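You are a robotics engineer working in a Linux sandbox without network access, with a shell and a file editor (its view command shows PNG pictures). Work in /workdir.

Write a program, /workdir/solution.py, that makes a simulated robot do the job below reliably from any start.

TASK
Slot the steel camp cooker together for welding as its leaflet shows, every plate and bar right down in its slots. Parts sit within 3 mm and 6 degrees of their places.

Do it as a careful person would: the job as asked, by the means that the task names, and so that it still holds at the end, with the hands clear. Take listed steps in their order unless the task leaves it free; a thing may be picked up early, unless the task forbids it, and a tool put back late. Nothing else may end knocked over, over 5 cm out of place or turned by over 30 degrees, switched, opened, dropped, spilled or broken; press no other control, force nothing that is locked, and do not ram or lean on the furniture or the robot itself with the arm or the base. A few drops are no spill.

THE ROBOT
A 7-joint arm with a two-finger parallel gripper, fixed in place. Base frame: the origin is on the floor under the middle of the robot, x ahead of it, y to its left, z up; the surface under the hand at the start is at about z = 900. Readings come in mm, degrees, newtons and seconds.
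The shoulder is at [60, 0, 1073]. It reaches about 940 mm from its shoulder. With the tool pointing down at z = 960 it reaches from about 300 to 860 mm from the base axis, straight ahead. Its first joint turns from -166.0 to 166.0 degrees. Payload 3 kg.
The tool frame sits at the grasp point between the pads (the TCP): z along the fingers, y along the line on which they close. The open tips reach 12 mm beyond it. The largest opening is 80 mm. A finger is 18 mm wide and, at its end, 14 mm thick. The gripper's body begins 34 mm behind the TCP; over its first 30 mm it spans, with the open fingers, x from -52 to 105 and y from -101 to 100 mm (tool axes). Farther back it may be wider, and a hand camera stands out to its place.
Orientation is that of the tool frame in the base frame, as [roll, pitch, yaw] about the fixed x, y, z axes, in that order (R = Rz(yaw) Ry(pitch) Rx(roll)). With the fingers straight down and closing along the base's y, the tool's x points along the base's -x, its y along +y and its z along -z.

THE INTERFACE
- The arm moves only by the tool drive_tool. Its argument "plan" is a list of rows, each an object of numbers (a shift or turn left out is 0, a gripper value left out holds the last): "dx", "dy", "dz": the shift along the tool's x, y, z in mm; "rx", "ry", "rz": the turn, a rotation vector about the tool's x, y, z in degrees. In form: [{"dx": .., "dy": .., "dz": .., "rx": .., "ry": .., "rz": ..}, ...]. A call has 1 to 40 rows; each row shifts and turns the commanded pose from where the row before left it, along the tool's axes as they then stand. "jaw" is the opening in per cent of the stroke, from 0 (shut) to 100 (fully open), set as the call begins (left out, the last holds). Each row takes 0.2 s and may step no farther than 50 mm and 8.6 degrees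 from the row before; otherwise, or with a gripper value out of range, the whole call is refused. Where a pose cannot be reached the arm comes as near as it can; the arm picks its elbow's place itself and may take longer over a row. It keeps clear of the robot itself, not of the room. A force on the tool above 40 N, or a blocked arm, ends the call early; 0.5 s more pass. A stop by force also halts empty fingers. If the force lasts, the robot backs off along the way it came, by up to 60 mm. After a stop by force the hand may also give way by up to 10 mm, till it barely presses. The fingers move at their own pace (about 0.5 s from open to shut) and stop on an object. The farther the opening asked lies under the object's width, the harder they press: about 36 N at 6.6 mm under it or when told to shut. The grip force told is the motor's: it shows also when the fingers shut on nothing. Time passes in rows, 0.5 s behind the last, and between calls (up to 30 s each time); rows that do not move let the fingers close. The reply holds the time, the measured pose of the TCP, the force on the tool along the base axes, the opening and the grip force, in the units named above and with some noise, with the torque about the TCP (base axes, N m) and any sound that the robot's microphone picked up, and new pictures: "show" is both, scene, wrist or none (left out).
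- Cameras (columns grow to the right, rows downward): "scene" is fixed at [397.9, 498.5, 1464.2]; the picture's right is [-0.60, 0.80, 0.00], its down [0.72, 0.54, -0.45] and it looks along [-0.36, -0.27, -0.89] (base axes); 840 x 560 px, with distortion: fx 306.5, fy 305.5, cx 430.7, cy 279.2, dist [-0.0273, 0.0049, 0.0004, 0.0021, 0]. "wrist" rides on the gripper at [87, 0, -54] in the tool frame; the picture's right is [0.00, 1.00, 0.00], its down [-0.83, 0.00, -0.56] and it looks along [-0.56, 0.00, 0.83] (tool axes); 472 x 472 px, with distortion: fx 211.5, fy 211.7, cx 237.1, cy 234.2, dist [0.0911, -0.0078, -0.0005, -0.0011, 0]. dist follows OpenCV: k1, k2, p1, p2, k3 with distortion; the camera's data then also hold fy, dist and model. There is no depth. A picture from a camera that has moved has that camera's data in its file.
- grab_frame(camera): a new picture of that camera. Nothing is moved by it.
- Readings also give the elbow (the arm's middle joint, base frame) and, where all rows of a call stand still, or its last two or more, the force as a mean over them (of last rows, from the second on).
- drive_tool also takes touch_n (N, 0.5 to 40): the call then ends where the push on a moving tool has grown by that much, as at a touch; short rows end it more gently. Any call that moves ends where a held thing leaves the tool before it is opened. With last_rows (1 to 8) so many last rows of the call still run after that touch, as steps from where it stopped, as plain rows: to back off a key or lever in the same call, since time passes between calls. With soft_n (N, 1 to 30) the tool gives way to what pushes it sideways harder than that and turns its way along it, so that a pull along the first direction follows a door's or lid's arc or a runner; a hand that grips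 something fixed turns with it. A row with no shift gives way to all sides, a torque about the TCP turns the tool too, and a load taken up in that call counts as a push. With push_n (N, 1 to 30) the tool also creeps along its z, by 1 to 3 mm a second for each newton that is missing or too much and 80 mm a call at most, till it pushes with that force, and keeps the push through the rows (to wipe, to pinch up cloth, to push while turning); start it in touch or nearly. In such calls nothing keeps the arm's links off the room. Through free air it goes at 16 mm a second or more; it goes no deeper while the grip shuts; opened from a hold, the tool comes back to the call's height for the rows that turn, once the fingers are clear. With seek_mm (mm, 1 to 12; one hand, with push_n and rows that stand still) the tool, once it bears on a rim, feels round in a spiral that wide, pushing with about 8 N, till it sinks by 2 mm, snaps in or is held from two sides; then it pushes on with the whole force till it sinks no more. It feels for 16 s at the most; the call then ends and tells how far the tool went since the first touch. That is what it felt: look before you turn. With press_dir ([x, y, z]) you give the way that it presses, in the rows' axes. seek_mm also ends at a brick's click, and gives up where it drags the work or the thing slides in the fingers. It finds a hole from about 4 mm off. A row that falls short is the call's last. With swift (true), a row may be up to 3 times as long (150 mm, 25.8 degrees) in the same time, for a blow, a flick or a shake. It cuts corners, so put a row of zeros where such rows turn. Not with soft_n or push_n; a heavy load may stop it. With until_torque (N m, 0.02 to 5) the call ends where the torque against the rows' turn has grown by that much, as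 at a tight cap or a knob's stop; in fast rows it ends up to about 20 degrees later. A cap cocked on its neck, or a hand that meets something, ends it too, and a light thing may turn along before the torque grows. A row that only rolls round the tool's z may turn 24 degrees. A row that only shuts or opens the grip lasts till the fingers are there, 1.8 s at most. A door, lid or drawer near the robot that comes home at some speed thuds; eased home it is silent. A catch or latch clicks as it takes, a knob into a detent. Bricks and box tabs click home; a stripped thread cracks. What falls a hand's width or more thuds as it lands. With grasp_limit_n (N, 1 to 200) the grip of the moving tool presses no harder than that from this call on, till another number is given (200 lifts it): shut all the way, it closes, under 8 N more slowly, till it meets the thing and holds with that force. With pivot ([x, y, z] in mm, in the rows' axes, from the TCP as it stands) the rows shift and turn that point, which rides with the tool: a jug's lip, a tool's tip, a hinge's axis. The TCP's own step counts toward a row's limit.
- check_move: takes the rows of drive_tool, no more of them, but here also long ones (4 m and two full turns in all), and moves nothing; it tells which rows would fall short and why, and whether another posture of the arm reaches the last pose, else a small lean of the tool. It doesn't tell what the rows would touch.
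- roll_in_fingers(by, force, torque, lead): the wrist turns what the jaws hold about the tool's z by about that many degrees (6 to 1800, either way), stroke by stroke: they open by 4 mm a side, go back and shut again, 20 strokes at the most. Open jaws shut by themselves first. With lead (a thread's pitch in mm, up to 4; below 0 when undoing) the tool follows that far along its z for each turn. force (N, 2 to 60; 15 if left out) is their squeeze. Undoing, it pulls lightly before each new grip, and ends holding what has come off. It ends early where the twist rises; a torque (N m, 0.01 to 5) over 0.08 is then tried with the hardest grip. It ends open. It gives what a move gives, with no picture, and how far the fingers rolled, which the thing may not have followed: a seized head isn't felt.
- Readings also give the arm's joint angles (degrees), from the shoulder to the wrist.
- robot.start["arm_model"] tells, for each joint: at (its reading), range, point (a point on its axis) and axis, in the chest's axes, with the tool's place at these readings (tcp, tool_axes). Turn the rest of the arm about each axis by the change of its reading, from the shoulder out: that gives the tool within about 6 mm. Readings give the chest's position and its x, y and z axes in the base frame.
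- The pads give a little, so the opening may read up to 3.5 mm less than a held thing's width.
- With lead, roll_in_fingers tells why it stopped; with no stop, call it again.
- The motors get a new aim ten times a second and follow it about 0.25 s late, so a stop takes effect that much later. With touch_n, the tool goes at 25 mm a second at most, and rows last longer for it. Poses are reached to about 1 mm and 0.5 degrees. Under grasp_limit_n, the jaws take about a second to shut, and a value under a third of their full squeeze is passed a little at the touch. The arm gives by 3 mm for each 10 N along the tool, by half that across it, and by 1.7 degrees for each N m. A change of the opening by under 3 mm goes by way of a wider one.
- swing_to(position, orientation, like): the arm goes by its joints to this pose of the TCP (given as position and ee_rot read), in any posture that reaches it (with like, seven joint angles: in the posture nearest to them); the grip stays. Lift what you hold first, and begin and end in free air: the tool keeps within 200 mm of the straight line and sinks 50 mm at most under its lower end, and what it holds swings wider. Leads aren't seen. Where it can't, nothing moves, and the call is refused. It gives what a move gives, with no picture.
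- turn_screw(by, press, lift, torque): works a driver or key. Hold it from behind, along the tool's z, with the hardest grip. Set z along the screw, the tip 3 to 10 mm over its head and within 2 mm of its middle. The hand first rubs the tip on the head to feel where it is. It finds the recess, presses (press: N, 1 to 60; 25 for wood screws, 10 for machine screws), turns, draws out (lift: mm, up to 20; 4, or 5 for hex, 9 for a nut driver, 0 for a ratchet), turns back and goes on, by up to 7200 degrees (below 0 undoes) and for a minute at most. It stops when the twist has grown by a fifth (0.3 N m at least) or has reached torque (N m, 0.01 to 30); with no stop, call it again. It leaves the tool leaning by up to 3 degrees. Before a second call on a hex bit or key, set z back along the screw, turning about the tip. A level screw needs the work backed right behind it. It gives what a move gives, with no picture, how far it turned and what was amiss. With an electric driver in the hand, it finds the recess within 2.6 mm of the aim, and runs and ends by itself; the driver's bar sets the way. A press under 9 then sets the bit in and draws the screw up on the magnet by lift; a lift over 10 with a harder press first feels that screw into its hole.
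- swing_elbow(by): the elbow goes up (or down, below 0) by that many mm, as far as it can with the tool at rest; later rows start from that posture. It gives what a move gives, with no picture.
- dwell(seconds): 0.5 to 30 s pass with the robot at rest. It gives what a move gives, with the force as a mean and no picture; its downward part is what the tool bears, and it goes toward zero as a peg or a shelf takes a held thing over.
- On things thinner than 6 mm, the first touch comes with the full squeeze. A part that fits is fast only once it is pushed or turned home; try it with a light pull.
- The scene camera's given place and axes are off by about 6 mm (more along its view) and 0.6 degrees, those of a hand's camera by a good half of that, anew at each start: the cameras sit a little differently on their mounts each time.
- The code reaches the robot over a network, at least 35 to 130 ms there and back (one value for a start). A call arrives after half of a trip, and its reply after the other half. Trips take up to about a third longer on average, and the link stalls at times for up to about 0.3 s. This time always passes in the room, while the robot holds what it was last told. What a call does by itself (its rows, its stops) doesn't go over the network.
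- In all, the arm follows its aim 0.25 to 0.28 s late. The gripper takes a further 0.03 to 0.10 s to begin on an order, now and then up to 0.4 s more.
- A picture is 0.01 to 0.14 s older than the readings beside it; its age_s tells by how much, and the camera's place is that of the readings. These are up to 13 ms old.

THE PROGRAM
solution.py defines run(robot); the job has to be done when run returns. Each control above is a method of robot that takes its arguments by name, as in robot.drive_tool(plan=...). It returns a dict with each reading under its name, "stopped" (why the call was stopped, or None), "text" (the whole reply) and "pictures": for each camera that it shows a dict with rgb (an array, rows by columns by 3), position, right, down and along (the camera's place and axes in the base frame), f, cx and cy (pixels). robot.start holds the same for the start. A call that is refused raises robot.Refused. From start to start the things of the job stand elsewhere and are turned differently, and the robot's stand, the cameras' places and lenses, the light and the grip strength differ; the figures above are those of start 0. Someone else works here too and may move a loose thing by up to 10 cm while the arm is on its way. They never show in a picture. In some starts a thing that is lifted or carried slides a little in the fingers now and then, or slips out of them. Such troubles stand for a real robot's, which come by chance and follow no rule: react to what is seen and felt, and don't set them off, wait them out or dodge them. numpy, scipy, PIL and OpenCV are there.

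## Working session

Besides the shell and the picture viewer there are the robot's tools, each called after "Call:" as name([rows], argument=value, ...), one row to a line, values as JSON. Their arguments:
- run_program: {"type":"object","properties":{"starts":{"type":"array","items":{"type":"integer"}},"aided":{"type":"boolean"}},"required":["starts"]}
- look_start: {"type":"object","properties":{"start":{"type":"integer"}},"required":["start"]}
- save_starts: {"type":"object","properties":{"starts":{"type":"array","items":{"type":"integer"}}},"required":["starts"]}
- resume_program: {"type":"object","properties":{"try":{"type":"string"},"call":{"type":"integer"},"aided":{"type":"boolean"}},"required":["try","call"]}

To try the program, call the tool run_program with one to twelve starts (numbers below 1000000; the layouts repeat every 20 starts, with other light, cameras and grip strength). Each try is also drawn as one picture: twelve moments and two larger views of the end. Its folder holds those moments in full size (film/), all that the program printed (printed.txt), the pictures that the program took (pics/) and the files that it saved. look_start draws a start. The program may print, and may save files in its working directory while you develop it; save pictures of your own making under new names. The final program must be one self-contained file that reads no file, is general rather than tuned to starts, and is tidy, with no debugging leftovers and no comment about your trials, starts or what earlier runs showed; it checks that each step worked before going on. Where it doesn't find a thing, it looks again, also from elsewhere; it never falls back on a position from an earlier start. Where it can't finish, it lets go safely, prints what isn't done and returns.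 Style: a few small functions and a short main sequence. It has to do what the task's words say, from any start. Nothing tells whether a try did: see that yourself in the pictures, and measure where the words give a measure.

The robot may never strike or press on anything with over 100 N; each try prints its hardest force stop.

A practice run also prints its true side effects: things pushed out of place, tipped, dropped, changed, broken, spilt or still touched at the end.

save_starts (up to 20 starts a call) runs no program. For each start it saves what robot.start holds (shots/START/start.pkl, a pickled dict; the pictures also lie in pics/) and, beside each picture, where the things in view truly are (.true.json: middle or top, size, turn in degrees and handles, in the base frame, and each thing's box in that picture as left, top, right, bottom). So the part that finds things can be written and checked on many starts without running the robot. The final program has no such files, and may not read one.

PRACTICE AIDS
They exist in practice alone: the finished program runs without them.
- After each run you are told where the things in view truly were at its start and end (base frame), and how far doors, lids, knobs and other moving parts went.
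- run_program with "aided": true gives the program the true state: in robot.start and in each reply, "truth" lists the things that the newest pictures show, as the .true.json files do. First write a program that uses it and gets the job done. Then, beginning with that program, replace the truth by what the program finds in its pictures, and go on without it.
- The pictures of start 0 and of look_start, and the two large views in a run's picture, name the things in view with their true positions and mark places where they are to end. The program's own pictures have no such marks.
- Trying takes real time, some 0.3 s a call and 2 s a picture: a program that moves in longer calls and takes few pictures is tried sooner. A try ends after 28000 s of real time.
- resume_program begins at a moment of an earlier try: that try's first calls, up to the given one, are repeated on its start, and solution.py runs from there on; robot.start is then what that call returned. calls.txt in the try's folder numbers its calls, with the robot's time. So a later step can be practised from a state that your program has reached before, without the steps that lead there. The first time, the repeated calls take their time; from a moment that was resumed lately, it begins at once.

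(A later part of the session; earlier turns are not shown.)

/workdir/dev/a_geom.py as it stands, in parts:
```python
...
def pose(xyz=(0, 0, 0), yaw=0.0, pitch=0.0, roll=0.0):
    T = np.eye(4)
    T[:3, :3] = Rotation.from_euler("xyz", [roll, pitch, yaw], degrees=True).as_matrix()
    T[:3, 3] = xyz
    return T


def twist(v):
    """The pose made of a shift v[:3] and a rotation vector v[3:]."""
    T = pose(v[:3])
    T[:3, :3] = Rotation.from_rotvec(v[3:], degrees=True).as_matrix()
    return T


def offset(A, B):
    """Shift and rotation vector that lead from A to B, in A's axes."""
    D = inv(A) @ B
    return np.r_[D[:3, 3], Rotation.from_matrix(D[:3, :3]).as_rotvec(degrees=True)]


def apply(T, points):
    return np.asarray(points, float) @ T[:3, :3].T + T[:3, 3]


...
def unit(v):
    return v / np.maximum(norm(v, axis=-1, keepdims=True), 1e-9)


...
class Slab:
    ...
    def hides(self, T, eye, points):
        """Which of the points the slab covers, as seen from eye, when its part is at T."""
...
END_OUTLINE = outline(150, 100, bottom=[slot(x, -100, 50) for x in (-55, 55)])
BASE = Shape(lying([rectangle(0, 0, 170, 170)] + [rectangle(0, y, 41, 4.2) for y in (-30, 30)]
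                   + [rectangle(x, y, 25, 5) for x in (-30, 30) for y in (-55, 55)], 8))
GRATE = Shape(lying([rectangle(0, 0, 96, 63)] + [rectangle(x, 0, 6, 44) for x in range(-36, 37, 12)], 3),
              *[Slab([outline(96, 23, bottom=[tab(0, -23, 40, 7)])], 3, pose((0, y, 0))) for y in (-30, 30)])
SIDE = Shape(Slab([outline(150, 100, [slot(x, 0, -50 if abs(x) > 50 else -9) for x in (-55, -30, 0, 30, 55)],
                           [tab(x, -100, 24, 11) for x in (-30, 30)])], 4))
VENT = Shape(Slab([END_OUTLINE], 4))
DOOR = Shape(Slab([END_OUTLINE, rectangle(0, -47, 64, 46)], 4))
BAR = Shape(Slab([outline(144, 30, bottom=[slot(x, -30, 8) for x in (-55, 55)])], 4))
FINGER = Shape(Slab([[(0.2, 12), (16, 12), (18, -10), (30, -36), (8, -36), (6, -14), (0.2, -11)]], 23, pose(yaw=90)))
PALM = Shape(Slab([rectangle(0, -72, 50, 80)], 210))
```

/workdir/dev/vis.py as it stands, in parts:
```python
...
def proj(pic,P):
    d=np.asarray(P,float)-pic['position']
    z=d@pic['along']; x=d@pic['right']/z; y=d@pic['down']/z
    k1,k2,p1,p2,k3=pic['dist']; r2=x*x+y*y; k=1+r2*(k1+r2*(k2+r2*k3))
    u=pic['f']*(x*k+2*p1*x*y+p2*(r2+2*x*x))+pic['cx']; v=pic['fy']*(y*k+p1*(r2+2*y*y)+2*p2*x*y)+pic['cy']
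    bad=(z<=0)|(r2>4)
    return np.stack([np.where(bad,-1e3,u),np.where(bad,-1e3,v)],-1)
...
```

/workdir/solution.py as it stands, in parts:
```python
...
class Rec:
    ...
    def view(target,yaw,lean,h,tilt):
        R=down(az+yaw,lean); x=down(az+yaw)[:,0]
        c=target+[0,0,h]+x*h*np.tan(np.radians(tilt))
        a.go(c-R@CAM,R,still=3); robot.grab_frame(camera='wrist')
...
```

```bash
cd /workdir; cat > dev/b_vis.py <<'EOF'


# ---------------------------------------------------------------- pictures

class Part:
    def __init__(self, name, shape, at=None):
        self.name, self.shape, self.at = name, shape, at


class View:
    """One picture. A hand-camera view also has the tool's pose and the shared mounting correction."""

    def __init__(self, picture, tool=None, opening=0.0, mounting=np.eye(4)):
        self.given = pose(picture["position"])
        axes = np.column_stack([picture[k] for k in ("right", "down", "along")])
        self.given[:3, :3] = Rotation.from_matrix(axes).as_matrix()
        self.focal = np.array([picture["f"], picture.get("fy", picture["f"])])
        self.centre = np.array([picture["cx"], picture["cy"]])
        self.dist = picture.get("dist", np.zeros(5))
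        self.rgb = np.asarray(picture["rgb"], np.float32)
        self.tone = np.sqrt(cv2.GaussianBlur(self.rgb, (0, 0), 0.6) + 4)
        self.tool, self.mounting, self.hand = tool, mounting, []
        if tool is not None:
            fingers = [tool @ pose(yaw=yaw) @ pose((0, opening / 2, 0)) for yaw in (0, 180)]
            self.hand = [Part("palm", PALM, tool)] + [Part("finger", FINGER, T) for T in fingers]

    @property
    def camera(self):
        return self.given @ self.mounting

    def project(self, points):
        p = apply(inv(self.camera), points)
        x, y = (p[..., i] / np.maximum(p[..., 2], 1e-3) for i in (0, 1))
        k1, k2, p1, p2, k3 = self.dist
        r2 = x * x + y * y
        k = 1 + r2 * (k1 + r2 * (k2 + r2 * k3))
        uv = np.stack([x * k + 2 * p1 * x * y + p2 * (r2 + 2 * x * x),
                       y * k + 2 * p2 * x * y + p1 * (r2 + 2 * y * y)], -1)
        return np.where((r2 < 4)[..., None], uv * self.focal + self.centre, -1000)

    def shows(self, uv, margin=3):
        return ((uv > margin) & (uv < np.array(self.rgb.shape[1::-1]) - 1 - margin)).all(-1)

    def sees(self, points, parts):
        seen = self.shows(self.project(points))
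        for part in [*parts, *self.hand]:
            for slab in part.shape.slabs:
                seen[seen] = ~slab.hides(part.at, self.camera[:3, 3], points[seen])
        return seen


def sample(image, uv):
    uv = uv.astype(np.float32)
    return cv2.remap(image, uv[..., 0], uv[..., 1], cv2.INTER_CUBIC, borderMode=cv2.BORDER_REPLICATE)


class Edges:
    """The edge points of a part that one view sees, each with the contrast found across it."""

    def __init__(self, view, part, others, reach):
        points = apply(part.at, part.shape.points)
        along = view.project(points + 0.1 * part.shape.along @ part.at[:3, :3].T) - view.project(points)
        seen = view.sees(points, [part, *others]) & (norm(along, axis=1) > 0.012)
        self.view, self.part, self.points, self.count = view, part, part.shape.points[seen], seen.sum()
        if self.count:
            self.uv, along = view.project(points[seen]), unit(along[seen])
            self.normal = along[:, ::-1] * (1, -1)
            self.steps = np.arange(-reach, reach + 0.1, 0.5)
            line = self.uv[:, None] + np.arange(-reach - 0.5, reach + 0.6, 0.5)[:, None] * self.normal[:, None]
            tone = sum(sample(view.tone, line + s * along[:, None]) for s in (-0.8, 0, 0.8)) / 3
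            self.contrast = norm(tone[:, 2:] - tone[:, :-2], axis=2)
            self.weight = np.ones(self.count)
            i, j = cKDTree(self.uv).query_pairs(6, output_type="ndarray").T
            ids, apart = part.shape.ids[seen], self.uv[i] - self.uv[j]
            crowded = ((ids[i] != ids[j]) & (abs((along[i] * along[j]).sum(1)) > 0.95)
                       & (abs((apart * self.normal[i]).sum(1)) < 2.2) & (norm(apart, axis=1) < 3))
            self.weight[np.r_[i[crowded], j[crowded]]] = 0.15

    def shift(self, points):
        return ((self.view.project(points) - self.uv) * self.normal).sum(1)

    def slopes(self):
        """Pixels across each edge per mm and degree: six columns for the part, six for the camera."""
        points = apply(self.part.at, self.points)
        slope = np.column_stack([self.shift(points + d) - self.shift(points - d) for d in 0.05 * np.eye(3)]) * 10
        columns = []
        for T, sign in ((self.part.at, 1), (self.view.camera, -1)):
            local = sign * slope @ T[:3, :3]
            columns += [local, np.radians(np.cross(apply(inv(T), points), local))]
        return np.hstack(columns)

    def misses(self, window):
        """How far each edge in the picture lies from the model's, and how distinct it is."""
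        before, here, after = self.contrast[:, :-2], self.contrast[:, 1:-1], self.contrast[:, 2:]
        miss = self.steps[1:-1] + 0.25 * (after - before) / np.maximum(2 * here - before - after, 1e-6)
        miss -= self.shift(apply(self.part.at, self.points))[:, None]
        distinct = ((here >= before) & (here > after)) * here ** 2 / (here ** 2 + 0.3 ** 2)
        best = np.arange(self.count), (distinct * np.sqrt(here) * np.exp(-(miss / window) ** 2 / 2)).argmax(1)
        return np.clip(miss[best], -50, 50), distinct[best]


def edges_in(views, part, others, reach):
    found = [Edges(view, part, [o for o in others if o is not part], reach) for view in views]
    return [edges for edges in found if edges.count]


def search(views, part, others, span, step):
    """Moves the part to the pose, on a grid within +-span, where most of its edges show."""
    found = edges_in(views, part, others, 30)
    axes = [np.arange(-int(s / step), int(s / step) + 1) * step for s in span]
    grid = np.array(list(itertools.product(*axes)), np.float32)
    score = -1e-3 * norm(grid, axis=1)
    for edges in found:
        merit = edges.weight[:, None] * edges.contrast / (edges.contrast + 0.5)
        merit[:, [0, -1]] = 0
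        for slope, row in zip(edges.slopes()[:, :6].astype(np.float32), merit):
            score += row.take((2 * (grid @ slope) + len(row) / 2).astype(int), mode="clip")
    part.at = part.at @ twist(grid[score.argmax()])


def refine(views, part, others, freedom, camera_freedom=(0,) * 6):
    """Fits the part's pose, and the hand camera's mounting if it is given freedom, to the edges.

    A freedom is the expected error in mm and degrees. Returns the share of edges that agree.
    """
    stiffness = 1 / np.maximum(np.r_[freedom, camera_freedom], 1e-4) ** 2
    moved, agreement = np.zeros(12), 0.0
    for window in (2.0, 1.0):
        found = edges_in(views, part, others, 6)
        for scale in np.array([1, 0.7, 0.5, 0.4]) * window if found else ():
            miss, distinct = np.hstack([edges.misses(window) for edges in found])
            slopes = np.vstack([edges.slopes() for edges in found])
            worth = np.hstack([edges.weight for edges in found])
            weighted = slopes.T * worth * distinct / (1 + (miss / scale) ** 2) ** 2
            step = np.linalg.solve(weighted @ slopes + np.diag(stiffness), weighted @ miss - stiffness * moved)
            moved += step
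            part.at = part.at @ twist(step[:6])
            if any(camera_freedom):
                views[0].mounting[:] = views[0].mounting @ twist(step[6:])
            agreement = worth @ ((abs(miss) < 0.7) & (distinct > 0.3)) / max(worth.sum(), 20)
    return agreement
EOF
cat > dev/util.py <<'EOF'
import pickle,glob,sys,time,os
for f in sorted(glob.glob('/workdir/dev/[a-f]_*.py')): exec(compile(open(f).read(),f,'exec'))
def load(d):
    log=pickle.load(open(d+'/log.pkl','rb'))
    for n,kw,r in log:
        for p in r.get('pictures',{}).values(): p['rgb']=cv2.imdecode(p['rgb'],1)
    return log
def tool_of(r): return pose(r['position'],*r['ee_rot'][::-1])
def wviews(log,M):
    out=[];last=None
    for i,(n,kw,r) in enumerate(log):
        if 'position' in r: last=r
        if 'wrist' in r.get('pictures',{}):
            v=View(r['pictures']['wrist'],tool_of(last),last['opening'],M); v.truth=r.get('truth'); v.idx=i; out.append(v)
    return out
SH={'cooker base':BASE,'fire grate':GRATE,'side plate':SIDE,'door plate':DOOR,'vent plate':VENT,'pot bar':BAR}
def true_parts(truth):
    return [Part(t['name'],SH[t['name']],pose((*t['centre'][:2],t['foot_top_z'][1]),t['yaw']+90*(t['name'] in('cooker base','fire grate')))) for t in truth if t['name'] in SH]
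def draw(view,parts,f=2,hand=True,gain=1.0):
    im=cv2.resize(np.clip(view.rgb*gain,0,255).astype(np.uint8)[...,::-1],None,fx=f,fy=f,interpolation=cv2.INTER_CUBIC)
    for p in list(parts)+(view.hand if hand else []):
        P=apply(p.at,p.shape.points); s=view.sees(P,parts)
        for u in view.project(P[s]):
            cv2.circle(im,tuple(np.round(((u+.5)*f-.5)*16).astype(int).tolist()),12,(0,255,0) if p in view.hand else (0,0,255),-1,cv2.LINE_AA,4)
    return im
def tile(ims,n,name):
    ims=list(ims)
    while len(ims)%n: ims.append(np.zeros_like(ims[0]))
    cv2.imwrite('/workdir/pics/'+name,np.vstack([np.hstack(ims[i:i+n]) for i in range(0,len(ims),n)]))
def fmt(T): return np.r_[T[:3,3],Rotation.from_matrix(T[:3,:3]).as_euler('xyz',degrees=True)].round(2)
np.set_printoptions(suppress=True,linewidth=200,precision=2)
EOF
cat > dev/t1.py <<'EOF'
from util import *
for d in sorted(glob.glob('/workdir/runs/006_*')):
    log=load(d); print(d)
    for sel in ([3,4,5,6,8],[9,10,11,12],list(range(1,13))):
        M=np.eye(4); V=wviews(log,M); P=true_parts(log[0][2]['truth']); b=P[0]; T0=b.at.copy()
        vs=[V[i] for i in sel]; t=time.time()
        # per-view fits, then linear hand-eye
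        A=[];y=[]
        for v in vs:
            q=Part('b',BASE,T0.copy()); search([v],q,P[1:],(10,10,0,0,0,2),1.0); ag=refine([v],q,P[1:],(5,5,5,1,1,2))
            e=Edges(v,b,P[1:],1); A.append(e.slopes()); y.append(e.shift(apply(q.at,e.points)))
        A=np.vstack(A);y=np.hstack(y); st=1/np.array([10,10,2,1e-4,1e-4,5,4,4,4,.5,.5,.5])**2
        s=np.linalg.solve(A.T@A+np.diag(st),A.T@y); b.at=b.at@twist(s[:6]); M[:]=M@twist(s[6:])
        ag=refine(vs,b,P[1:],(5,5,2,0,0,2),(3,3,3,.5,.5,.5))
        ms=np.hstack([e.misses(1)[0][e.weight==1] for e in edges_in(vs,b,P,6)])
        print('  ',fmt(b.at),offset(np.eye(4),M),round(ag,2),'mad',np.median(abs(ms)).round(3),round(time.time()-t,1))
    if d.endswith('start0'): tile([draw(V[i],P) for i in (3,5)],2,'o.png')
EOF
cd dev; python3 t1.py
```

```text
/workdir/runs/006_start0
   [ 437.53  381.49  925.57    0.     -0.   -142.37] [-1.08  2.69 -0.93 -0.28 -0.28  0.47] 0.88 mad 0.187 0.6
   [ 437.43  381.7   925.6    -0.     -0.   -141.79] [-2.46  3.37 -0.95 -0.14  0.12  0.02] 0.91 mad 0.201 0.5
   [ 437.48  381.6   925.74   -0.     -0.   -141.96] [-2.15  2.82 -1.05 -0.27  0.04  0.16] 0.9 mad 0.196 1.5
/workdir/runs/006_start1
   [395.56 412.3  924.8   -0.     0.   142.81] [ 2.47  0.17  5.59 -0.13 -0.52  1.03] 0.84 mad 0.274 0.4
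   [395.11 412.55 924.8   -0.     0.   143.19] [ 1.94  1.43  5.26  0.17 -0.31  0.72] 0.89 mad 0.249 0.4
   [395.43 412.48 925.23  -0.    -0.   143.29] [ 1.17  0.43  5.2  -0.12 -0.14  0.64] 0.86 mad 0.266 1.1
/workdir/runs/006_start10
   [405.14 324.83 925.1    0.    -0.    52.55] [ 1.67 -4.01  4.54 -0.13 -0.28 -0.15] 0.83 mad 0.26 0.5
   [405.15 325.08 924.98  -0.    -0.    52.55] [ 1.73 -2.56  4.43  0.2  -0.31 -0.13] 0.84 mad 0.274 0.3
   [405.17 324.9  925.48  -0.    -0.    52.59] [ 1.61 -3.51  4.17 -0.06 -0.26 -0.19] 0.82 mad 0.272 1.2
/workdir/runs/006_start11
   [662.09  97.17 925.85   0.     0.    79.49] [ 1.28  0.12 -0.96 -0.37  0.36 -0.33] 0.86 mad 0.257 0.4
   [662.    97.22 925.34  -0.     0.    79.07] [ 2.95 -0.11 -0.32 -0.34 -0.07 -0.08] 0.88 mad 0.202 0.3
   [662.04  97.14 925.46  -0.     0.    79.22] [ 1.93  0.3  -0.53 -0.27  0.17 -0.13] 0.88 mad 0.24 1.0
/workdir/runs/006_start13
   [534.1  -97.67 904.78   0.    -0.     7.83] [-12.19 -17.34  25.05  -1.44   2.84  -1.62] 0.31 mad 0.819 0.6
   [534.76 -96.75 924.31   0.     0.    -2.47] [15.34  1.61  5.74  0.43 -5.9   6.55] 0.33 mad 0.614 0.5
   [535.3  -97.76 920.85   0.    -0.     5.99] [-4.38 -6.43 13.   -0.83  0.22  0.08] 0.37 mad 0.734 1.6
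/workdir/runs/006_start15
   [537.56 461.83 925.78  -0.     0.    40.34] [-2.38 -3.97  4.32 -0.21  0.55 -0.57] 0.83 mad 0.288 0.7
   [537.65 461.61 925.07  -0.     0.    39.03] [-0.07 -4.22  4.73 -0.14 -0.24  0.51] 0.88 mad 0.227 0.6
   [537.73 461.58 925.14  -0.     0.    39.27] [-0.72 -3.96  4.77 -0.1  -0.05  0.32] 0.87 mad 0.23 1.7
/workdir/runs/006_start17
   [332.   417.39 924.77  -0.    -0.    45.41] [ 0.58 -1.76  5.35  0.03 -0.    0.09] 0.82 mad 0.313 0.6
   [331.93 417.49 924.78  -0.    -0.    45.29] [ 0.37 -1.24  5.06  0.13 -0.01  0.23] 0.88 mad 0.235 0.3
   [332.04 417.46 924.99  -0.    -0.    45.41] [ 0.23 -1.58  4.99  0.04  0.06  0.11] 0.87 mad 0.284 0.9
/workdir/runs/006_start19
   [ 332.58  491.94  925.27   -0.      0.   -136.98] [-0.73  0.53  2.1   0.12  0.18 -0.18] 0.9 mad 0.222 0.5
   [ 332.51  491.76  925.32   -0.      0.   -137.28] [ 0.38  0.57  2.25  0.13 -0.13  0.05] 0.91 mad 0.184 0.5
   [ 332.57  491.85  925.04   -0.      0.   -137.18] [-0.05  0.3   2.37  0.09 -0.02 -0.03] 0.91 mad 0.218 1.4
/workdir/runs/006_start6
   [563.22 497.79 924.74  -0.     0.    49.66] [ 1.41 -0.67  6.3  -0.14  0.35  0.26] 0.83 mad 0.288 0.7
   [563.22 497.97 924.53   0.     0.    49.83] [2.56 0.19 6.44 0.04 0.11 0.01] 0.86 mad 0.265 0.6
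   [563.25 497.81 924.7    0.     0.    49.67] [ 2.4  -0.37  6.28 -0.08  0.13  0.16] 0.85 mad 0.28 1.6
/workdir/runs/006_start8
   [523.5  535.08 925.74  -0.     0.   131.31] [ 3.27 -1.16  0.72 -0.45  0.51  0.03] 0.82 mad 0.282 0.7
   [522.9  535.23 925.88  -0.     0.   131.68] [ 3.7  -0.24  0.34 -0.25  0.53 -0.32] 0.87 mad 0.265 0.5
   [523.35 535.15 926.15  -0.     0.   131.49] [ 3.04 -0.67  0.35 -0.39  0.6  -0.14] 0.84 mad 0.273 1.5
```

View /workdir/pics/o.png

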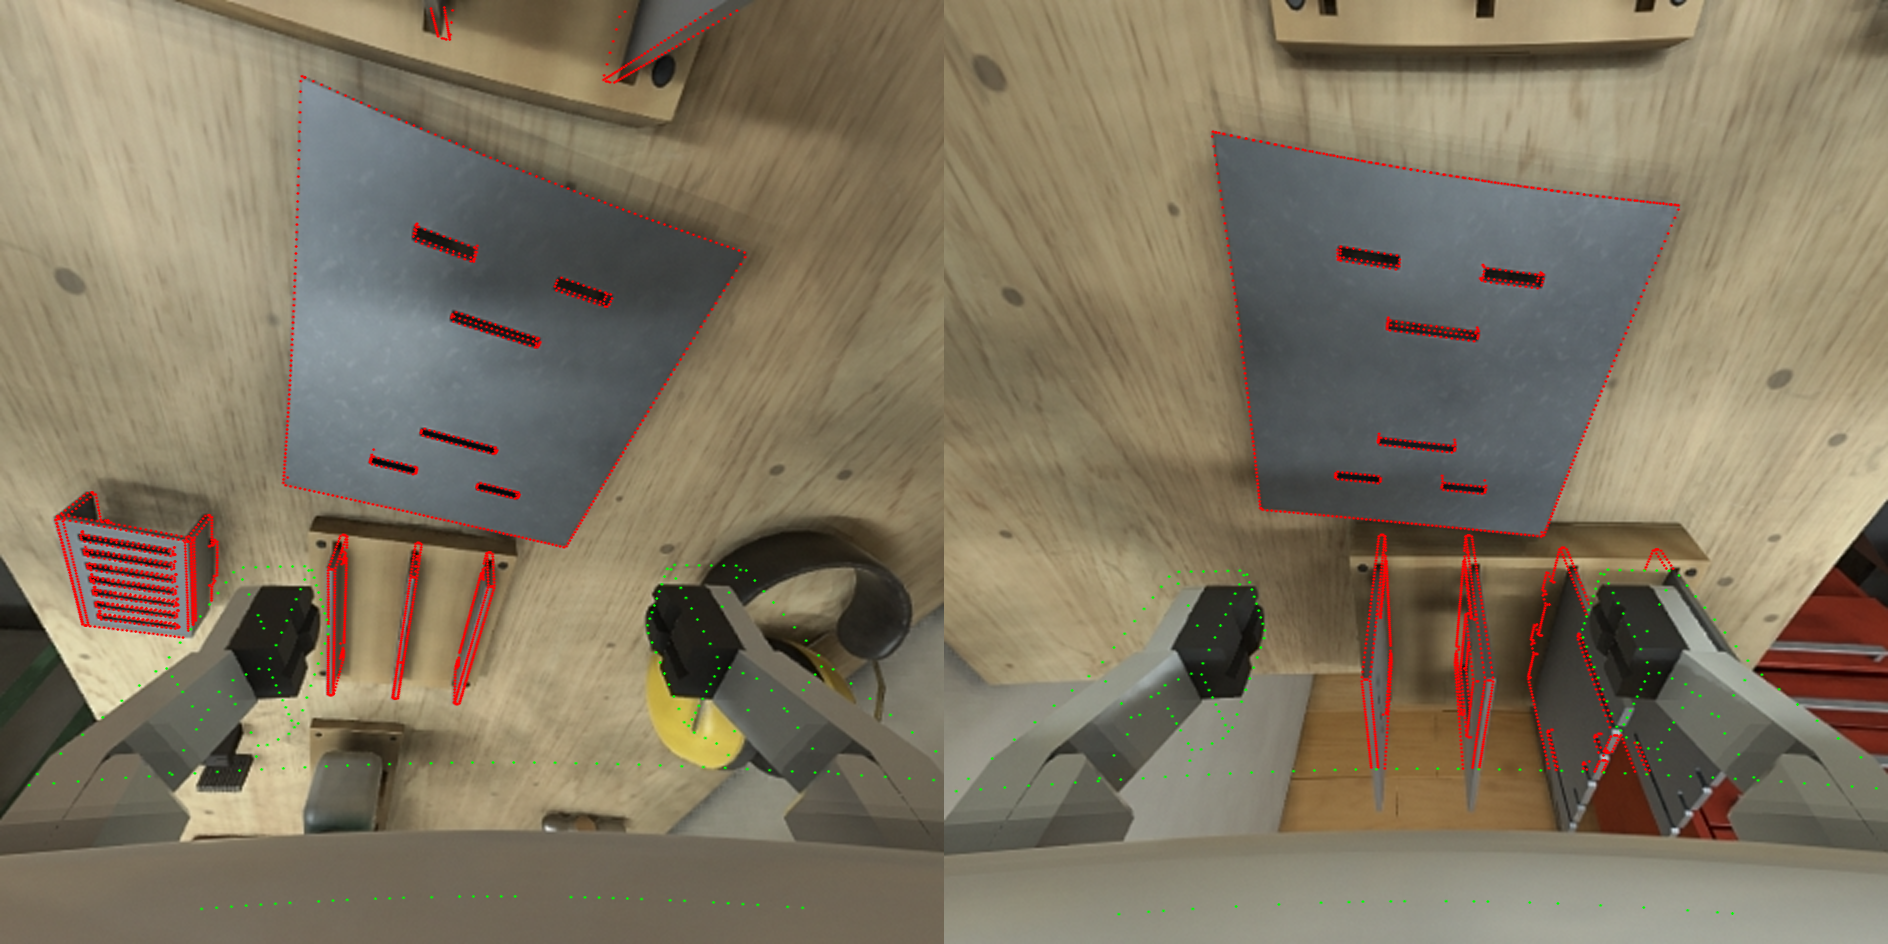

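```bash
cd /workdir/dev; cat > t2.py <<'EOF'
from util import *
def fk(model,q):
    T=np.eye(4); out=[]
    for a0,a,p,ax in zip(model['at'],q,model['point'],model['axis']):
        p=np.array(p)+[0,0,1073]; out.append((apply(T,p),T[:3,:3]@ax))
        T=T@pose(p)@twist(np.r_[0,0,0,unit(np.array(ax))*(a-a0)])@pose(-p)
    return apply(T,np.array(model['tcp'])+[0,0,1073]),out
for d in sorted(glob.glob('/workdir/runs/006_*'))[:7]:
    log=load(d); print(d)
    M=np.eye(4); V=wviews(log,M)[1:]; P=true_parts(log[0][2]['truth']); b=P[0]; T0=b.at.copy()
    A=[];y=[];W=[];mads=[];ids=[]
    for v in V:
        q=Part('b',BASE,T0.copy()); search([v],q,P[1:],(12,12,6,0,0,0),1.0); ag=refine([v],q,P[1:],(5,5,5,2,2,2)); ag=refine([v],q,P[1:],(5,5,5,2,2,2))
        e=Edges(v,q,P[1:],6); m,dist=e.misses(1); mads.append(np.median(abs(m[e.weight==1])))
        S=e.slopes(); Pw=apply(q.at,e.points); g=S[:,:3]@q.at[:3,:3].T
        qj=log[v.idx-1][2]['joint angles']; tcp,J=fk(log[0][2]['arm_model'],qj)
        JJ=np.column_stack([-np.radians((np.cross(ax,Pw-p)*g).sum(1)) for p,ax in J])
        WR=-np.radians(np.cross(Pw-v.tool[:3,3],g))
        n=(e.uv-v.centre); r2=((n/v.focal)**2).sum(1)
        I=np.column_stack([(n*e.normal).sum(1)/100,(n*e.normal)[:,0]/100,(n*e.normal).sum(1)*r2/100,e.normal])
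        A.append(np.c_[S,JJ,WR,I]); y.append(m-e.shift(apply(T0,e.points))); W.append(e.weight*dist/(1+(m/.4)**2)**2)
    print(' per view',np.array(mads),'fk',tcp-v.tool[:3,3])
    A=np.vstack(A);y=np.hstack(y);W=np.hstack(W)
    z=1e-5
    for name,sg in dict(plain=[10,10,2,z,z,5,4,4,4,.5,.5,.5]+[z]*15,tilt=[10,10,2,1,1,5,4,4,4,.5,.5,.5]+[z]*15,wr=[10,10,2,1,1,5,4,4,4,.5,.5,.5]+[z]*7+[.5]*3+[z]*5,
        joints=[.3,.3,.1,z,z,.3,4,4,4,.5,.5,.5]+[.2]*7+[z]*8,intr=[10,10,2,z,z,5,4,4,4,.5,.5,.5]+[z]*10+[3]*5,all=[.3,.3,.1,z,z,.3,4,4,4,.5,.5,.5]+[.2]*7+[z]*3+[3]*5).items():
        sg=np.array(sg); s=np.linalg.solve((A.T*W)@A+np.diag(1/sg**2),(A.T*W)@y); r=y-A@s
        print('  ',name,np.sqrt(W@r**2/W.sum()).round(3),s[sg>z])
EOF
python3 t2.py
```

```text
/workdir/runs/006_start0
 per view [0.1  0.14 0.17 0.13 0.13 0.19 0.16 0.1  0.13 0.19 0.14 0.13] fk [ 0.01 -0.29 -0.51]
   plain 0.26 [ 1.34  0.74 -0.38  0.06 -2.12  2.81 -1.18 -0.26  0.05  0.14]
   tilt 0.255 [ 1.38  0.77 -0.37 -0.1   0.13  0.07 -2.13  2.81 -1.22 -0.27  0.05  0.13]
   wr 0.244 [ 1.66  0.42 -0.47 -0.21  0.07  0.15 -1.79  2.65 -1.13 -0.29 -0.02  0.07  0.04  0.16  0.05]
   joints 0.256 [ 0.64  0.15  0.04  0.11 -1.86  2.78 -1.22 -0.27 -0.    0.09  0.19  0.07 -0.17 -0.14  0.05  0.03 -0.02]
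   intr 0.249 [ 1.32  0.73 -0.46  0.06 -2.08  2.76 -1.17 -0.15 -0.02  0.14  0.13  0.04 -0.08 -0.27 -0.5 ]
   all 0.244 [ 0.76  0.17  0.04  0.11 -1.86  2.67 -1.32 -0.2  -0.03  0.09  0.2   0.04 -0.17 -0.12  0.05  0.05 -0.01  0.2   0.03 -0.12 -0.12 -0.37]
/workdir/runs/006_start1
 per view [0.11 0.13 0.27 0.18 0.31 0.18 0.11 0.2  0.17 0.17 0.18 0.18] fk [-0.45  0.26 -0.1 ]
   plain 0.284 [-0.29  1.57 -0.8   0.33  1.36  0.44  5.03 -0.1  -0.16  0.55]
   tilt 0.277 [-0.27  1.63 -0.8  -0.19  0.03  0.35  1.42  0.44  5.01 -0.11 -0.17  0.52]
   wr 0.259 [ 0.31  1.65 -0.89 -0.21 -0.14  0.38  1.71  0.38  5.09 -0.11 -0.23  0.44  0.12  0.17 -0.01]
   joints 0.276 [-0.02  0.63 -0.02  0.26  1.41  0.42  4.86 -0.13 -0.15  0.45  0.18  0.08 -0.21 -0.18  0.11  0.05  0.1 ]
   intr 0.279 [-0.29  1.58 -0.71  0.33  1.37  0.6   4.76  0.08 -0.17  0.55 -0.08  0.09  0.65 -0.04 -0.61]
   all 0.271 [-0.03  0.66 -0.02  0.27  1.41  0.54  4.36  0.02 -0.12  0.44  0.2   0.09 -0.23 -0.17  0.1   0.05  0.09  0.06  0.04  0.66  0.11 -0.52]
/workdir/runs/006_start10
 per view [0.12 0.23 0.27 0.31 0.2  0.18 0.09 0.15 0.17 0.27 0.17 0.17] fk [ 0.17 -0.44  0.17]
   plain 0.285 [ 0.63 -0.99 -0.53 -0.38  1.73 -3.36  4.12 -0.04 -0.29 -0.21]
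   tilt 0.285 [ 0.64 -0.99 -0.54  0.01  0.03 -0.38  1.71 -3.37  4.13 -0.04 -0.29 -0.2 ]
   wr 0.279 [ 0.63 -0.83 -0.65  0.04  0.01 -0.18  2.07 -3.44  4.23 -0.04 -0.37 -0.2   0.04  0.04  0.24]
   joints 0.281 [ 0.78 -0.17 -0.04 -0.19  1.78 -3.4   3.95 -0.07 -0.29 -0.28  0.24  0.   -0.13 -0.06 -0.03  0.07  0.01]
   intr 0.277 [ 0.62 -0.97 -0.58 -0.37  1.78 -3.32  4.99  0.09 -0.29 -0.22 -0.39  0.11 -0.13  0.04 -0.46]
   all 0.274 [ 0.6  -0.15 -0.03 -0.18  1.89 -3.47  4.74  0.13 -0.27 -0.31  0.26 -0.03 -0.16 -0.03 -0.03  0.07  0.   -0.3   0.01 -0.    0.16 -0.83]
/workdir/runs/006_start11
 per view [0.12 0.17 0.23 0.24 0.2  0.29 0.1  0.16 0.21 0.24 0.14 0.2 ] fk [0.15 0.43 0.14]
   plain 0.26 [ 0.95  1.16 -0.46  0.25  2.08  0.32 -0.59 -0.27  0.15 -0.16]
   tilt 0.257 [ 0.98  1.18 -0.52 -0.05  0.11  0.24  2.1   0.35 -0.52 -0.26  0.14 -0.16]
   wr 0.252 [ 1.12  1.11 -0.5  -0.08  0.08  0.43  2.39  0.44 -0.52 -0.23  0.08 -0.18  0.04 -0.04  0.2 ]
   joints 0.26 [-0.16  0.43 -0.    0.09  2.16  0.32 -0.45 -0.26  0.12 -0.11 -0.08 -0.06 -0.05  0.    0.02 -0.03 -0.03]
   intr 0.254 [ 0.94  1.16 -0.43  0.2   2.14  0.35 -1.04 -0.12  0.05 -0.14  0.18 -0.03  0.5  -0.35 -0.57]
   all 0.253 [-0.2   0.54  0.    0.06  2.19  0.29 -0.78 -0.1   0.04 -0.1  -0.06 -0.07 -0.07  0.02  0.01 -0.02 -0.02  0.16 -0.03  0.47 -0.32 -0.65]
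/workdir/runs/006_start13
 per view [0.09 0.16 0.52 0.58 0.4  0.36 0.16 0.18 0.21 0.32 0.27 0.49] fk [-0.26  0.57 -0.36]
   plain 0.907 [ 0.95  0.5  -2.93 -0.51 -1.72 -3.32 15.22 -0.59 -0.04 -0.28]
   tilt 0.893 [ 0.81  0.65 -2.67 -0.39 -0.21 -0.47 -1.4  -3.07 15.   -0.56 -0.09 -0.38]
   wr 0.831 [ 0.07  1.78 -3.38 -0.21 -0.2   0.5   0.6  -3.96 15.45 -0.69 -0.59 -0.22  0.34  0.23  1.34]
   joints 0.84 [ 0.67 -0.3  -0.1  -0.36 -0.43 -3.59 14.19 -0.8  -0.27 -0.74  0.56  0.03 -0.8  -0.29  0.11  0.38 -0.08]
   intr 0.866 [ 0.95  0.43 -2.16 -0.59 -1.53 -2.3  11.21  0.07 -0.39 -0.26  0.57  0.36  3.97 -1.3  -2.04]
   all 0.794 [ 0.39 -0.25 -0.03 -0.27 -0.6  -3.01  9.08 -0.17 -0.34 -0.74  0.64  0.11 -0.82 -0.32  0.02  0.42 -0.08  1.37  0.08  3.98 -0.51 -2.18]
/workdir/runs/006_start15
 per view [0.09 0.13 0.24 0.27 0.16 0.21 0.09 0.14 0.21 0.23 0.2  0.16] fk [ 0.14  0.01 -0.13]
   plain 0.244 [-1.11 -0.91 -0.67  0.3  -0.56 -3.83  4.55 -0.09 -0.07  0.28]
   tilt 0.244 [-1.1  -0.91 -0.67 -0.02  0.02  0.29 -0.55 -3.83  4.55 -0.09 -0.07  0.28]
   wr 0.238 [-1.03 -0.9  -0.67 -0.05 -0.01  0.48 -0.31 -3.79  4.56 -0.08 -0.14  0.3   0.02 -0.03  0.23]
   joints 0.237 [-0.48 -0.08  0.02  0.4  -0.5  -3.76  4.52 -0.09 -0.06  0.21  0.    0.01  0.07 -0.08 -0.01 -0.01  0.03]
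   intr 0.239 [-1.12 -0.92 -0.53  0.28 -0.53 -3.75  4.08  0.04 -0.12  0.28  0.09 -0.05  0.59 -0.16 -0.5 ]
   all 0.233 [-0.48 -0.08  0.02  0.4  -0.49 -3.63  4.05 -0.02 -0.08  0.21  0.    0.02  0.08 -0.09 -0.02 -0.02  0.03  0.04 -0.    0.54 -0.09 -0.18]
/workdir/runs/006_start17
 per view [0.1  0.16 0.29 0.25 0.22 0.22 0.08 0.16 0.15 0.22 0.21 0.14] fk [-0.49  0.09 -0.77]
   plain 0.274 [ 1.03  0.99 -0.84 -0.56  0.38 -1.5   4.78  0.04  0.03  0.08]
   tilt 0.273 [ 1.    1.   -0.85 -0.03 -0.05 -0.56  0.4  -1.48  4.79  0.04  0.02  0.08]
   wr 0.258 [ 0.72  1.37 -0.95  0.06  0.02 -0.4   0.88 -1.6   4.89  0.02 -0.08  0.03  0.02  0.16  0.16]
   joints 0.254 [ 0.44  0.15 -0.02 -0.59  0.78 -1.07  4.04  0.04 -0.04 -0.07  0.06 -0.05 -0.18  0.05  0.06  0.08  0.  ]
   intr 0.265 [ 1.02  0.99 -0.77 -0.58  0.42 -1.44  5.24  0.24 -0.05  0.09 -0.24  0.03  0.21 -0.31 -0.81]
   all 0.252 [ 0.44  0.16 -0.02 -0.59  0.76 -1.    4.27  0.11 -0.03 -0.06  0.06 -0.06 -0.18  0.05  0.06  0.08  0.   -0.17  0.05  0.15  0.05 -0.23]
```

```bash
cd /workdir/dev; cat > t3.py <<'EOF'
from util import *
ims=[]
for d in sorted(glob.glob('/workdir/runs/006_*')):
    log=load(d)
    M=np.eye(4); V=wviews(log,M)[1:]; P=true_parts(log[0][2]['truth']); b=P[0]; T0=b.at.copy()
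    acc={}
    for k,v in enumerate(V):
        if k in (0,1,6): continue
        q=Part('b',BASE,T0.copy()); search([v],q,P[1:],(12,12,10,0,0,0),1.0)
        for i in range(3): ag=refine([v],q,P[1:],(5,5,5,2,2,2))
        e=Edges(v,q,P[1:],6); m,dist=e.misses(1); S=e.slopes()
        for p,mm,s,w in zip(e.points,m,S,e.weight):
            for ax in (0,1):
                if round(abs(p[ax]),1) in ((85,20.5,17.5,42.5),(85,27.9,32.1,52.5,57.5))[ax] and abs(s[1-ax])<.01 and w==1 and abs(p[2])<.01:
                    acc.setdefault(('xy'[ax],float(round(abs(p[ax]),1))),[]).append(mm/s[ax]*np.sign(p[ax]))
        if k==3 and d[-2:] in ('t0','13','17','t8'):
            g=np.stack(np.meshgrid(np.arange(0,95,.2),np.arange(0,95,.2),[0]),-1)[:,:,0]
            ims.append(np.clip(sample(v.rgb,v.project(apply(q.at,g)))*1.4,0,255).astype(np.uint8)[...,::-1])
    print(d[-7:],' '.join(f'{k[0]}{k[1]}:{np.median(a):.2f}' for k,a in sorted(acc.items())))
tile(ims,4,'o.png')
EOF
python3 t3.py
```

```text
_start0 x17.5:0.15 x20.5:0.03 x42.5:-0.14 x85.0:-0.01 y27.9:0.09 y32.1:-0.04 y52.5:0.33 y57.5:-0.17 y85.0:0.02
_start1 x17.5:0.31 x20.5:-0.12 x42.5:-0.29 x85.0:0.02 y27.9:0.33 y32.1:-0.25 y52.5:0.37 y57.5:-0.40 y85.0:0.03
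start10 x17.5:0.46 x20.5:-0.26 x42.5:-0.48 x85.0:0.01 y27.9:0.41 y32.1:-0.23 y52.5:0.60 y57.5:-0.39 y85.0:0.03
start11 x17.5:0.40 x20.5:-0.20 x42.5:-0.27 x85.0:-0.01 y27.9:0.29 y32.1:-0.29 y52.5:0.56 y57.5:-0.44 y85.0:0.06
start13 x17.5:0.51 x20.5:-0.26 x42.5:-0.40 x85.0:0.03 y27.9:0.42 y32.1:-0.31 y52.5:0.71 y57.5:-0.43 y85.0:0.02
start15 x17.5:0.30 x20.5:-0.21 x42.5:-0.35 x85.0:0.00 y27.9:0.36 y32.1:-0.22 y52.5:0.52 y57.5:-0.33 y85.0:0.02
start17 x17.5:0.42 x20.5:-0.26 x42.5:-0.43 x85.0:0.00 y27.9:0.39 y32.1:-0.25 y52.5:0.52 y57.5:-0.41 y85.0:0.02
start19 x17.5:0.13 x20.5:-0.04 x42.5:-0.10 x85.0:-0.01 y27.9:0.10 y32.1:0.01 y52.5:0.31 y57.5:-0.08 y85.0:0.01
_start6 x17.5:0.44 x20.5:-0.18 x42.5:-0.46 x85.0:0.00 y27.9:0.29 y32.1:-0.32 y52.5:0.55 y57.5:-0.41 y85.0:0.04
_start8 x17.5:0.39 x20.5:-0.17 x42.5:-0.29 x85.0:0.03 y27.9:0.41 y32.1:-0.32 y52.5:0.55 y57.5:-0.51 y85.0:0.02
```

View /workdir/pics/o.png

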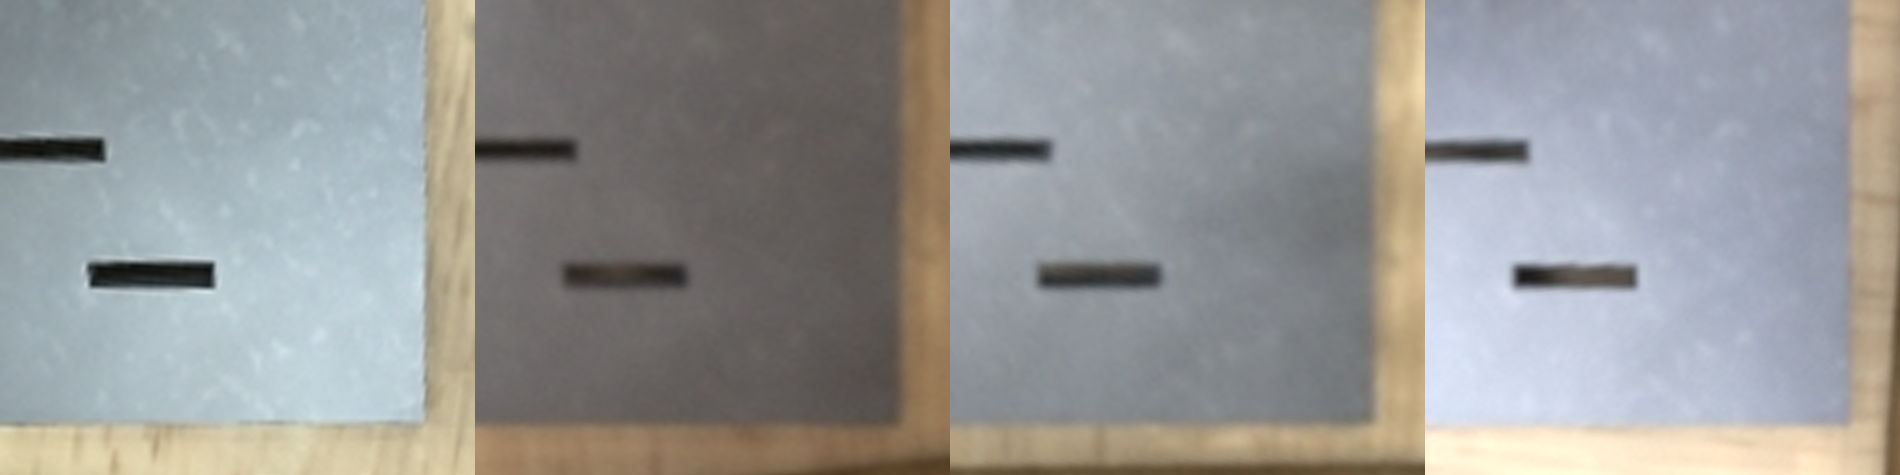

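```bash
cd /workdir/dev; python3 - <<'EOF'
s=open('b_vis.py').read()
s=s.replace("self.tone = np.sqrt(cv2.GaussianBlur(self.rgb, (0, 0), 0.6) + 4)","self.light = cv2.GaussianBlur((self.rgb / 255) ** 2.2, (0, 0), 0.6)")
s=s.replace("""            tone = sum(sample(view.tone, line + s * along[:, None]) for s in (-0.8, 0, 0.8)) / 3
            self.contrast = norm(tone[:, 2:] - tone[:, :-2], axis=2)
""","""            light = sum(sample(view.light, line + s * along[:, None]) for s in (-0.8, 0, 0.8)) / 3
            self.rise = norm(light[:, 2:] - light[:, :-2], axis=2)
            self.contrast = 3.6 * self.rise / (abs(light[:, 1:-1].mean(2)) + 0.005) ** 0.75
""")
s=s.replace("""self.contrast[:, :-2], self.contrast[:, 1:-1], self.contrast[:, 2:]
""","""self.rise[:, :-2], self.rise[:, 1:-1], self.rise[:, 2:]
""")
s=s.replace("""        distinct = ((here >= before) & (here > after)) * here ** 2 / (here ** 2 + 0.3 ** 2)
""","""        contrast = self.contrast[:, 1:-1] * ((here >= before) & (here > after))
        distinct = contrast ** 2 / (contrast ** 2 + 0.3 ** 2)
""").replace("np.sqrt(here)","np.sqrt(contrast)")
open('b_vis.py','w').write(s)
EOF
python3 t3.py; sed -i 's/(12,12,6,0,0,0)/(12,12,12,0,0,0)/' t2.py; python3 t2.py | grep -v -e tilt -e intr -e '  all'
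```

```text
_start0 x17.5:-0.10 x20.5:0.28 x42.5:0.10 x85.0:-0.01 y27.9:-0.21 y32.1:0.20 y52.5:-0.00 y57.5:0.09 y85.0:0.01
_start1 x17.5:-0.18 x20.5:0.23 x42.5:0.10 x85.0:-0.00 y27.9:-0.21 y32.1:0.20 y52.5:-0.05 y57.5:0.00 y85.0:0.01
start10 x17.5:-0.13 x20.5:0.15 x42.5:-0.00 x85.0:0.01 y27.9:-0.22 y32.1:0.26 y52.5:-0.09 y57.5:0.03 y85.0:-0.01
start11 x17.5:-0.14 x20.5:0.28 x42.5:0.16 x85.0:-0.03 y27.9:-0.13 y32.1:0.25 y52.5:0.02 y57.5:0.05 y85.0:0.02
start13 x17.5:-0.04 x20.5:0.19 x42.5:-0.03 x85.0:0.04 y27.9:-0.20 y32.1:0.26 y52.5:-0.05 y57.5:0.07 y85.0:-0.03
start15 x17.5:-0.12 x20.5:0.29 x42.5:0.07 x85.0:-0.00 y27.9:-0.20 y32.1:0.18 y52.5:-0.00 y57.5:0.08 y85.0:-0.01
start17 x17.5:-0.08 x20.5:0.19 x42.5:-0.02 x85.0:0.01 y27.9:-0.24 y32.1:0.29 y52.5:-0.03 y57.5:0.09 y85.0:-0.01
start19 x17.5:-0.07 x20.5:0.16 x42.5:0.09 x85.0:0.01 y27.9:-0.21 y32.1:0.30 y52.5:0.00 y57.5:0.15 y85.0:-0.02
_start6 x17.5:-0.08 x20.5:0.23 x42.5:0.01 x85.0:-0.01 y27.9:-0.17 y32.1:0.26 y52.5:-0.03 y57.5:0.08 y85.0:-0.02
_start8 x17.5:-0.09 x20.5:0.26 x42.5:0.18 x85.0:0.00 y27.9:-0.13 y32.1:0.19 y52.5:-0.06 y57.5:-0.03 y85.0:0.01
/workdir/runs/006_start0
 per view [0.13 0.15 0.16 0.17 0.11 0.19 0.16 0.08 0.15 0.18 0.09 0.13] fk [ 0.01 -0.29 -0.51]
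   plain 0.306 [ 1.38  0.77 -0.46  0.03 -2.19  2.7  -1.09 -0.27  0.05  0.22]
   wr 0.273 [ 1.93  0.42 -0.58 -0.2   0.22  0.18 -1.72  2.47 -1.01 -0.31 -0.05  0.12  0.01  0.2   0.12]
   joints 0.3 [ 0.87  0.18  0.02  0.09 -1.97  2.68 -1.28 -0.29  0.01  0.16  0.21  0.1  -0.18 -0.17  0.05  0.09 -0.02]
/workdir/runs/006_start1
 per view [0.13 0.21 0.21 0.16 0.16 0.13 0.11 0.16 0.21 0.21 0.1  0.15] fk [-0.45  0.26 -0.1 ]
   plain 0.291 [-0.41  1.63 -1.07  0.25  1.36  0.16  5.45 -0.12 -0.17  0.63]
   wr 0.264 [ 0.31  1.63 -1.14 -0.04 -0.07  0.36  1.8   0.16  5.53 -0.11 -0.26  0.55  0.15  0.19  0.08]
   joints 0.27 [-0.05  0.3  -0.    0.16  1.44  0.19  5.33 -0.13 -0.17  0.53  0.17  0.06 -0.19 -0.19  0.13  0.02  0.1 ]
/workdir/runs/006_start10
 per view [0.19 0.21 0.16 0.19 0.11 0.13 0.14 0.14 0.22 0.19 0.11 0.16] fk [ 0.17 -0.44  0.17]
   plain 0.298 [ 0.49 -0.97 -0.24 -0.39  1.93 -3.06  4.24  0.03 -0.32 -0.21]
   wr 0.293 [ 0.5  -0.86 -0.25  0.14 -0.13 -0.34  2.04 -3.09  4.23  0.02 -0.35 -0.24  0.05  0.03  0.03]
   joints 0.291 [ 0.66 -0.11 -0.05 -0.21  1.71 -2.91  3.92  0.01 -0.27 -0.25  0.11  0.1   0.03 -0.09 -0.03  0.08  0.02]
/workdir/runs/006_start11
 per view [0.19 0.25 0.18 0.18 0.2  0.21 0.12 0.25 0.18 0.21 0.13 0.16] fk [0.15 0.43 0.14]
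   plain 0.281 [ 0.98  1.21 -0.49  0.19  2.1   0.25 -0.43 -0.25  0.13 -0.1 ]
   wr 0.268 [ 1.05  1.05 -0.42 -0.18 -0.06  0.47  2.37  0.39 -0.49 -0.22  0.07 -0.13  0.01 -0.08  0.28]
   joints 0.279 [-0.24  0.63 -0.    0.12  2.08  0.2  -0.32 -0.25  0.13 -0.08 -0.09 -0.08 -0.02  0.04 -0.04 -0.03 -0.04]
/workdir/runs/006_start13
 per view [0.1  0.15 0.23 0.16 0.15 0.22 0.22 0.18 0.23 0.11 0.18 0.23] fk [-0.26  0.57 -0.36]
   plain 0.318 [ 0.85 -0.08 -0.6  -0.43 -2.64 -1.09 14.17 -0.35  0.13 -0.41]
   wr 0.308 [ 0.66 -0.11 -0.58 -0.03 -0.18 -0.21 -2.31 -1.16 14.14 -0.37  0.06 -0.4  -0.02  0.03  0.27]
   joints 0.309 [ 0.8  -0.2  -0.08 -0.25 -2.56 -1.05 13.8  -0.4   0.13 -0.51  0.09  0.09 -0.08 -0.13 -0.06  0.13 -0.05]
/workdir/runs/006_start15
 per view [0.1  0.13 0.14 0.18 0.11 0.14 0.09 0.12 0.16 0.18 0.1  0.12] fk [ 0.14  0.01 -0.13]
   plain 0.233 [-1.21 -0.84 -0.78  0.28 -0.5  -3.86  4.79 -0.08 -0.1   0.34]
   wr 0.223 [-1.22 -0.99 -0.77  0.06 -0.11  0.47 -0.33 -3.9   4.76 -0.09 -0.14  0.36 -0.03 -0.04  0.22]
   joints 0.23 [-0.76 -0.12  0.    0.41 -0.59 -3.74  4.58 -0.09 -0.05  0.27  0.06  0.02  0.03 -0.1  -0.06  0.03  0.05]
/workdir/runs/006_start17
 per view [0.16 0.19 0.19 0.15 0.12 0.19 0.19 0.16 0.17 0.21 0.11 0.12] fk [-0.49  0.09 -0.77]
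   plain 0.429 [ 0.91  1.09 -1.09 -0.48 -0.11 -0.59  5.31  0.3   0.16  0.02]
   wr 0.411 [ 0.57  0.61 -1.19 -0.3  -0.08 -0.28 -0.06 -0.81  5.39  0.25  0.14  0.09 -0.22 -0.08  0.28]
   joints 0.432 [ 0.48  0.19 -0.16 -0.41 -0.02 -0.3   4.59  0.27  0.17 -0.09  0.08 -0.06 -0.14  0.04 -0.05  0.07  0.  ]
```

```bash
cd /workdir/dev; sed -i 's/rectangle(0, y, 41, 4.2)/rectangle(0, y, 41.6, 4.6)/' a_geom.py; cat > t4.py <<'EOF'
from util import *
for d in sorted(glob.glob('/workdir/runs/006_*')):
    log=load(d)
    M=np.eye(4); V=wviews(log,M)[1:]; P=true_parts(log[0][2]['truth']); b=P[0]; T0=b.at.copy()
    res={}
    for k,v in enumerate(V):
        if k in (0,1,6): continue
        q=Part('b',BASE,T0.copy()); search([v],q,P[1:],(12,12,10,0,0,0),1.0)
        lin=(v.rgb/255)**2.2; Y=(v.rgb@np.float32([.299,.587,.114])/255)**2.2
        for name,L in dict(rgb=lin,Y=np.dstack([Y]*3),mix=Y[...,None]*.7+.3*lin,R=lin[...,[0,0,0]],G=lin[...,[1,1,1]],B=lin[...,[2,2,2]]).items():
            v.light=cv2.GaussianBlur(L,(0,0),.6)
            for i in range(2): ag=refine([v],q,P[1:],(5,5,5,2,2,2))
            e=Edges(v,q,P[1:],6); m,dist=e.misses(1); o=abs(e.points[:,:2]).max(1)>80; g=(e.weight==1)&(dist>.9)
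            res.setdefault(name,[]).append([np.median(abs(m[g&o])),np.median(abs(m[g&~o])),ag])
    print(d[-7:],' '.join(f'{k}{np.mean(a,0).round(2)}' for k,a in res.items()))
EOF
python3 t4.py
```

```text
_start0 rgb[0.09 0.11 0.9 ] Y[0.09 0.11 0.87] mix[0.09 0.11 0.88] R[0.08 0.13 0.87] G[0.09 0.11 0.87] B[0.09 0.16 0.84]
_start1 rgb[0.09 0.14 0.85] Y[0.09 0.14 0.78] mix[0.09 0.14 0.78] R[0.09 0.14 0.85] G[0.09 0.14 0.77] B[0.11 0.21 0.77]
start10 rgb[0.09 0.14 0.85] Y[0.08 0.14 0.79] mix[0.08 0.14 0.8 ] R[0.08 0.11 0.81] G[0.09 0.14 0.79] B[0.11 0.19 0.77]
start11 rgb[0.12 0.13 0.87] Y[0.12 0.12 0.76] mix[0.12 0.12 0.77] R[0.1  0.13 0.78] G[0.11 0.12 0.77] B[0.11 0.18 0.76]
start13 rgb[0.11 0.13 0.84] Y[0.11 0.13 0.76] mix[0.11 0.13 0.77] R[0.11 0.14 0.81] G[0.12 0.13 0.76] B[0.12 0.19 0.71]
start15 rgb[0.08 0.11 0.87] Y[0.07 0.11 0.8 ] mix[0.07 0.11 0.82] R[0.08 0.11 0.8 ] G[0.07 0.11 0.8 ] B[0.09 0.15 0.8 ]
start17 rgb[0.09 0.13 0.86] Y[0.1  0.13 0.81] mix[0.09 0.13 0.82] R[0.1  0.14 0.82] G[0.1  0.14 0.8 ] B[0.37 0.2  0.74]
start19 rgb[0.12 0.13 0.9 ] Y[0.12 0.12 0.85] mix[0.12 0.13 0.86] R[0.12 0.12 0.86] G[0.11 0.13 0.84] B[0.1  0.19 0.83]
_start6 rgb[0.09 0.12 0.85] Y[0.09 0.11 0.78] mix[0.08 0.12 0.79] R[0.1  0.11 0.8 ] G[0.09 0.12 0.78] B[0.13 0.17 0.76]
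_start8 rgb[0.1  0.14 0.87] Y[0.09 0.12 0.77] mix[0.09 0.13 0.78] R[0.09 0.15 0.82] G[0.09 0.12 0.77] B[0.14 0.18 0.76]
```

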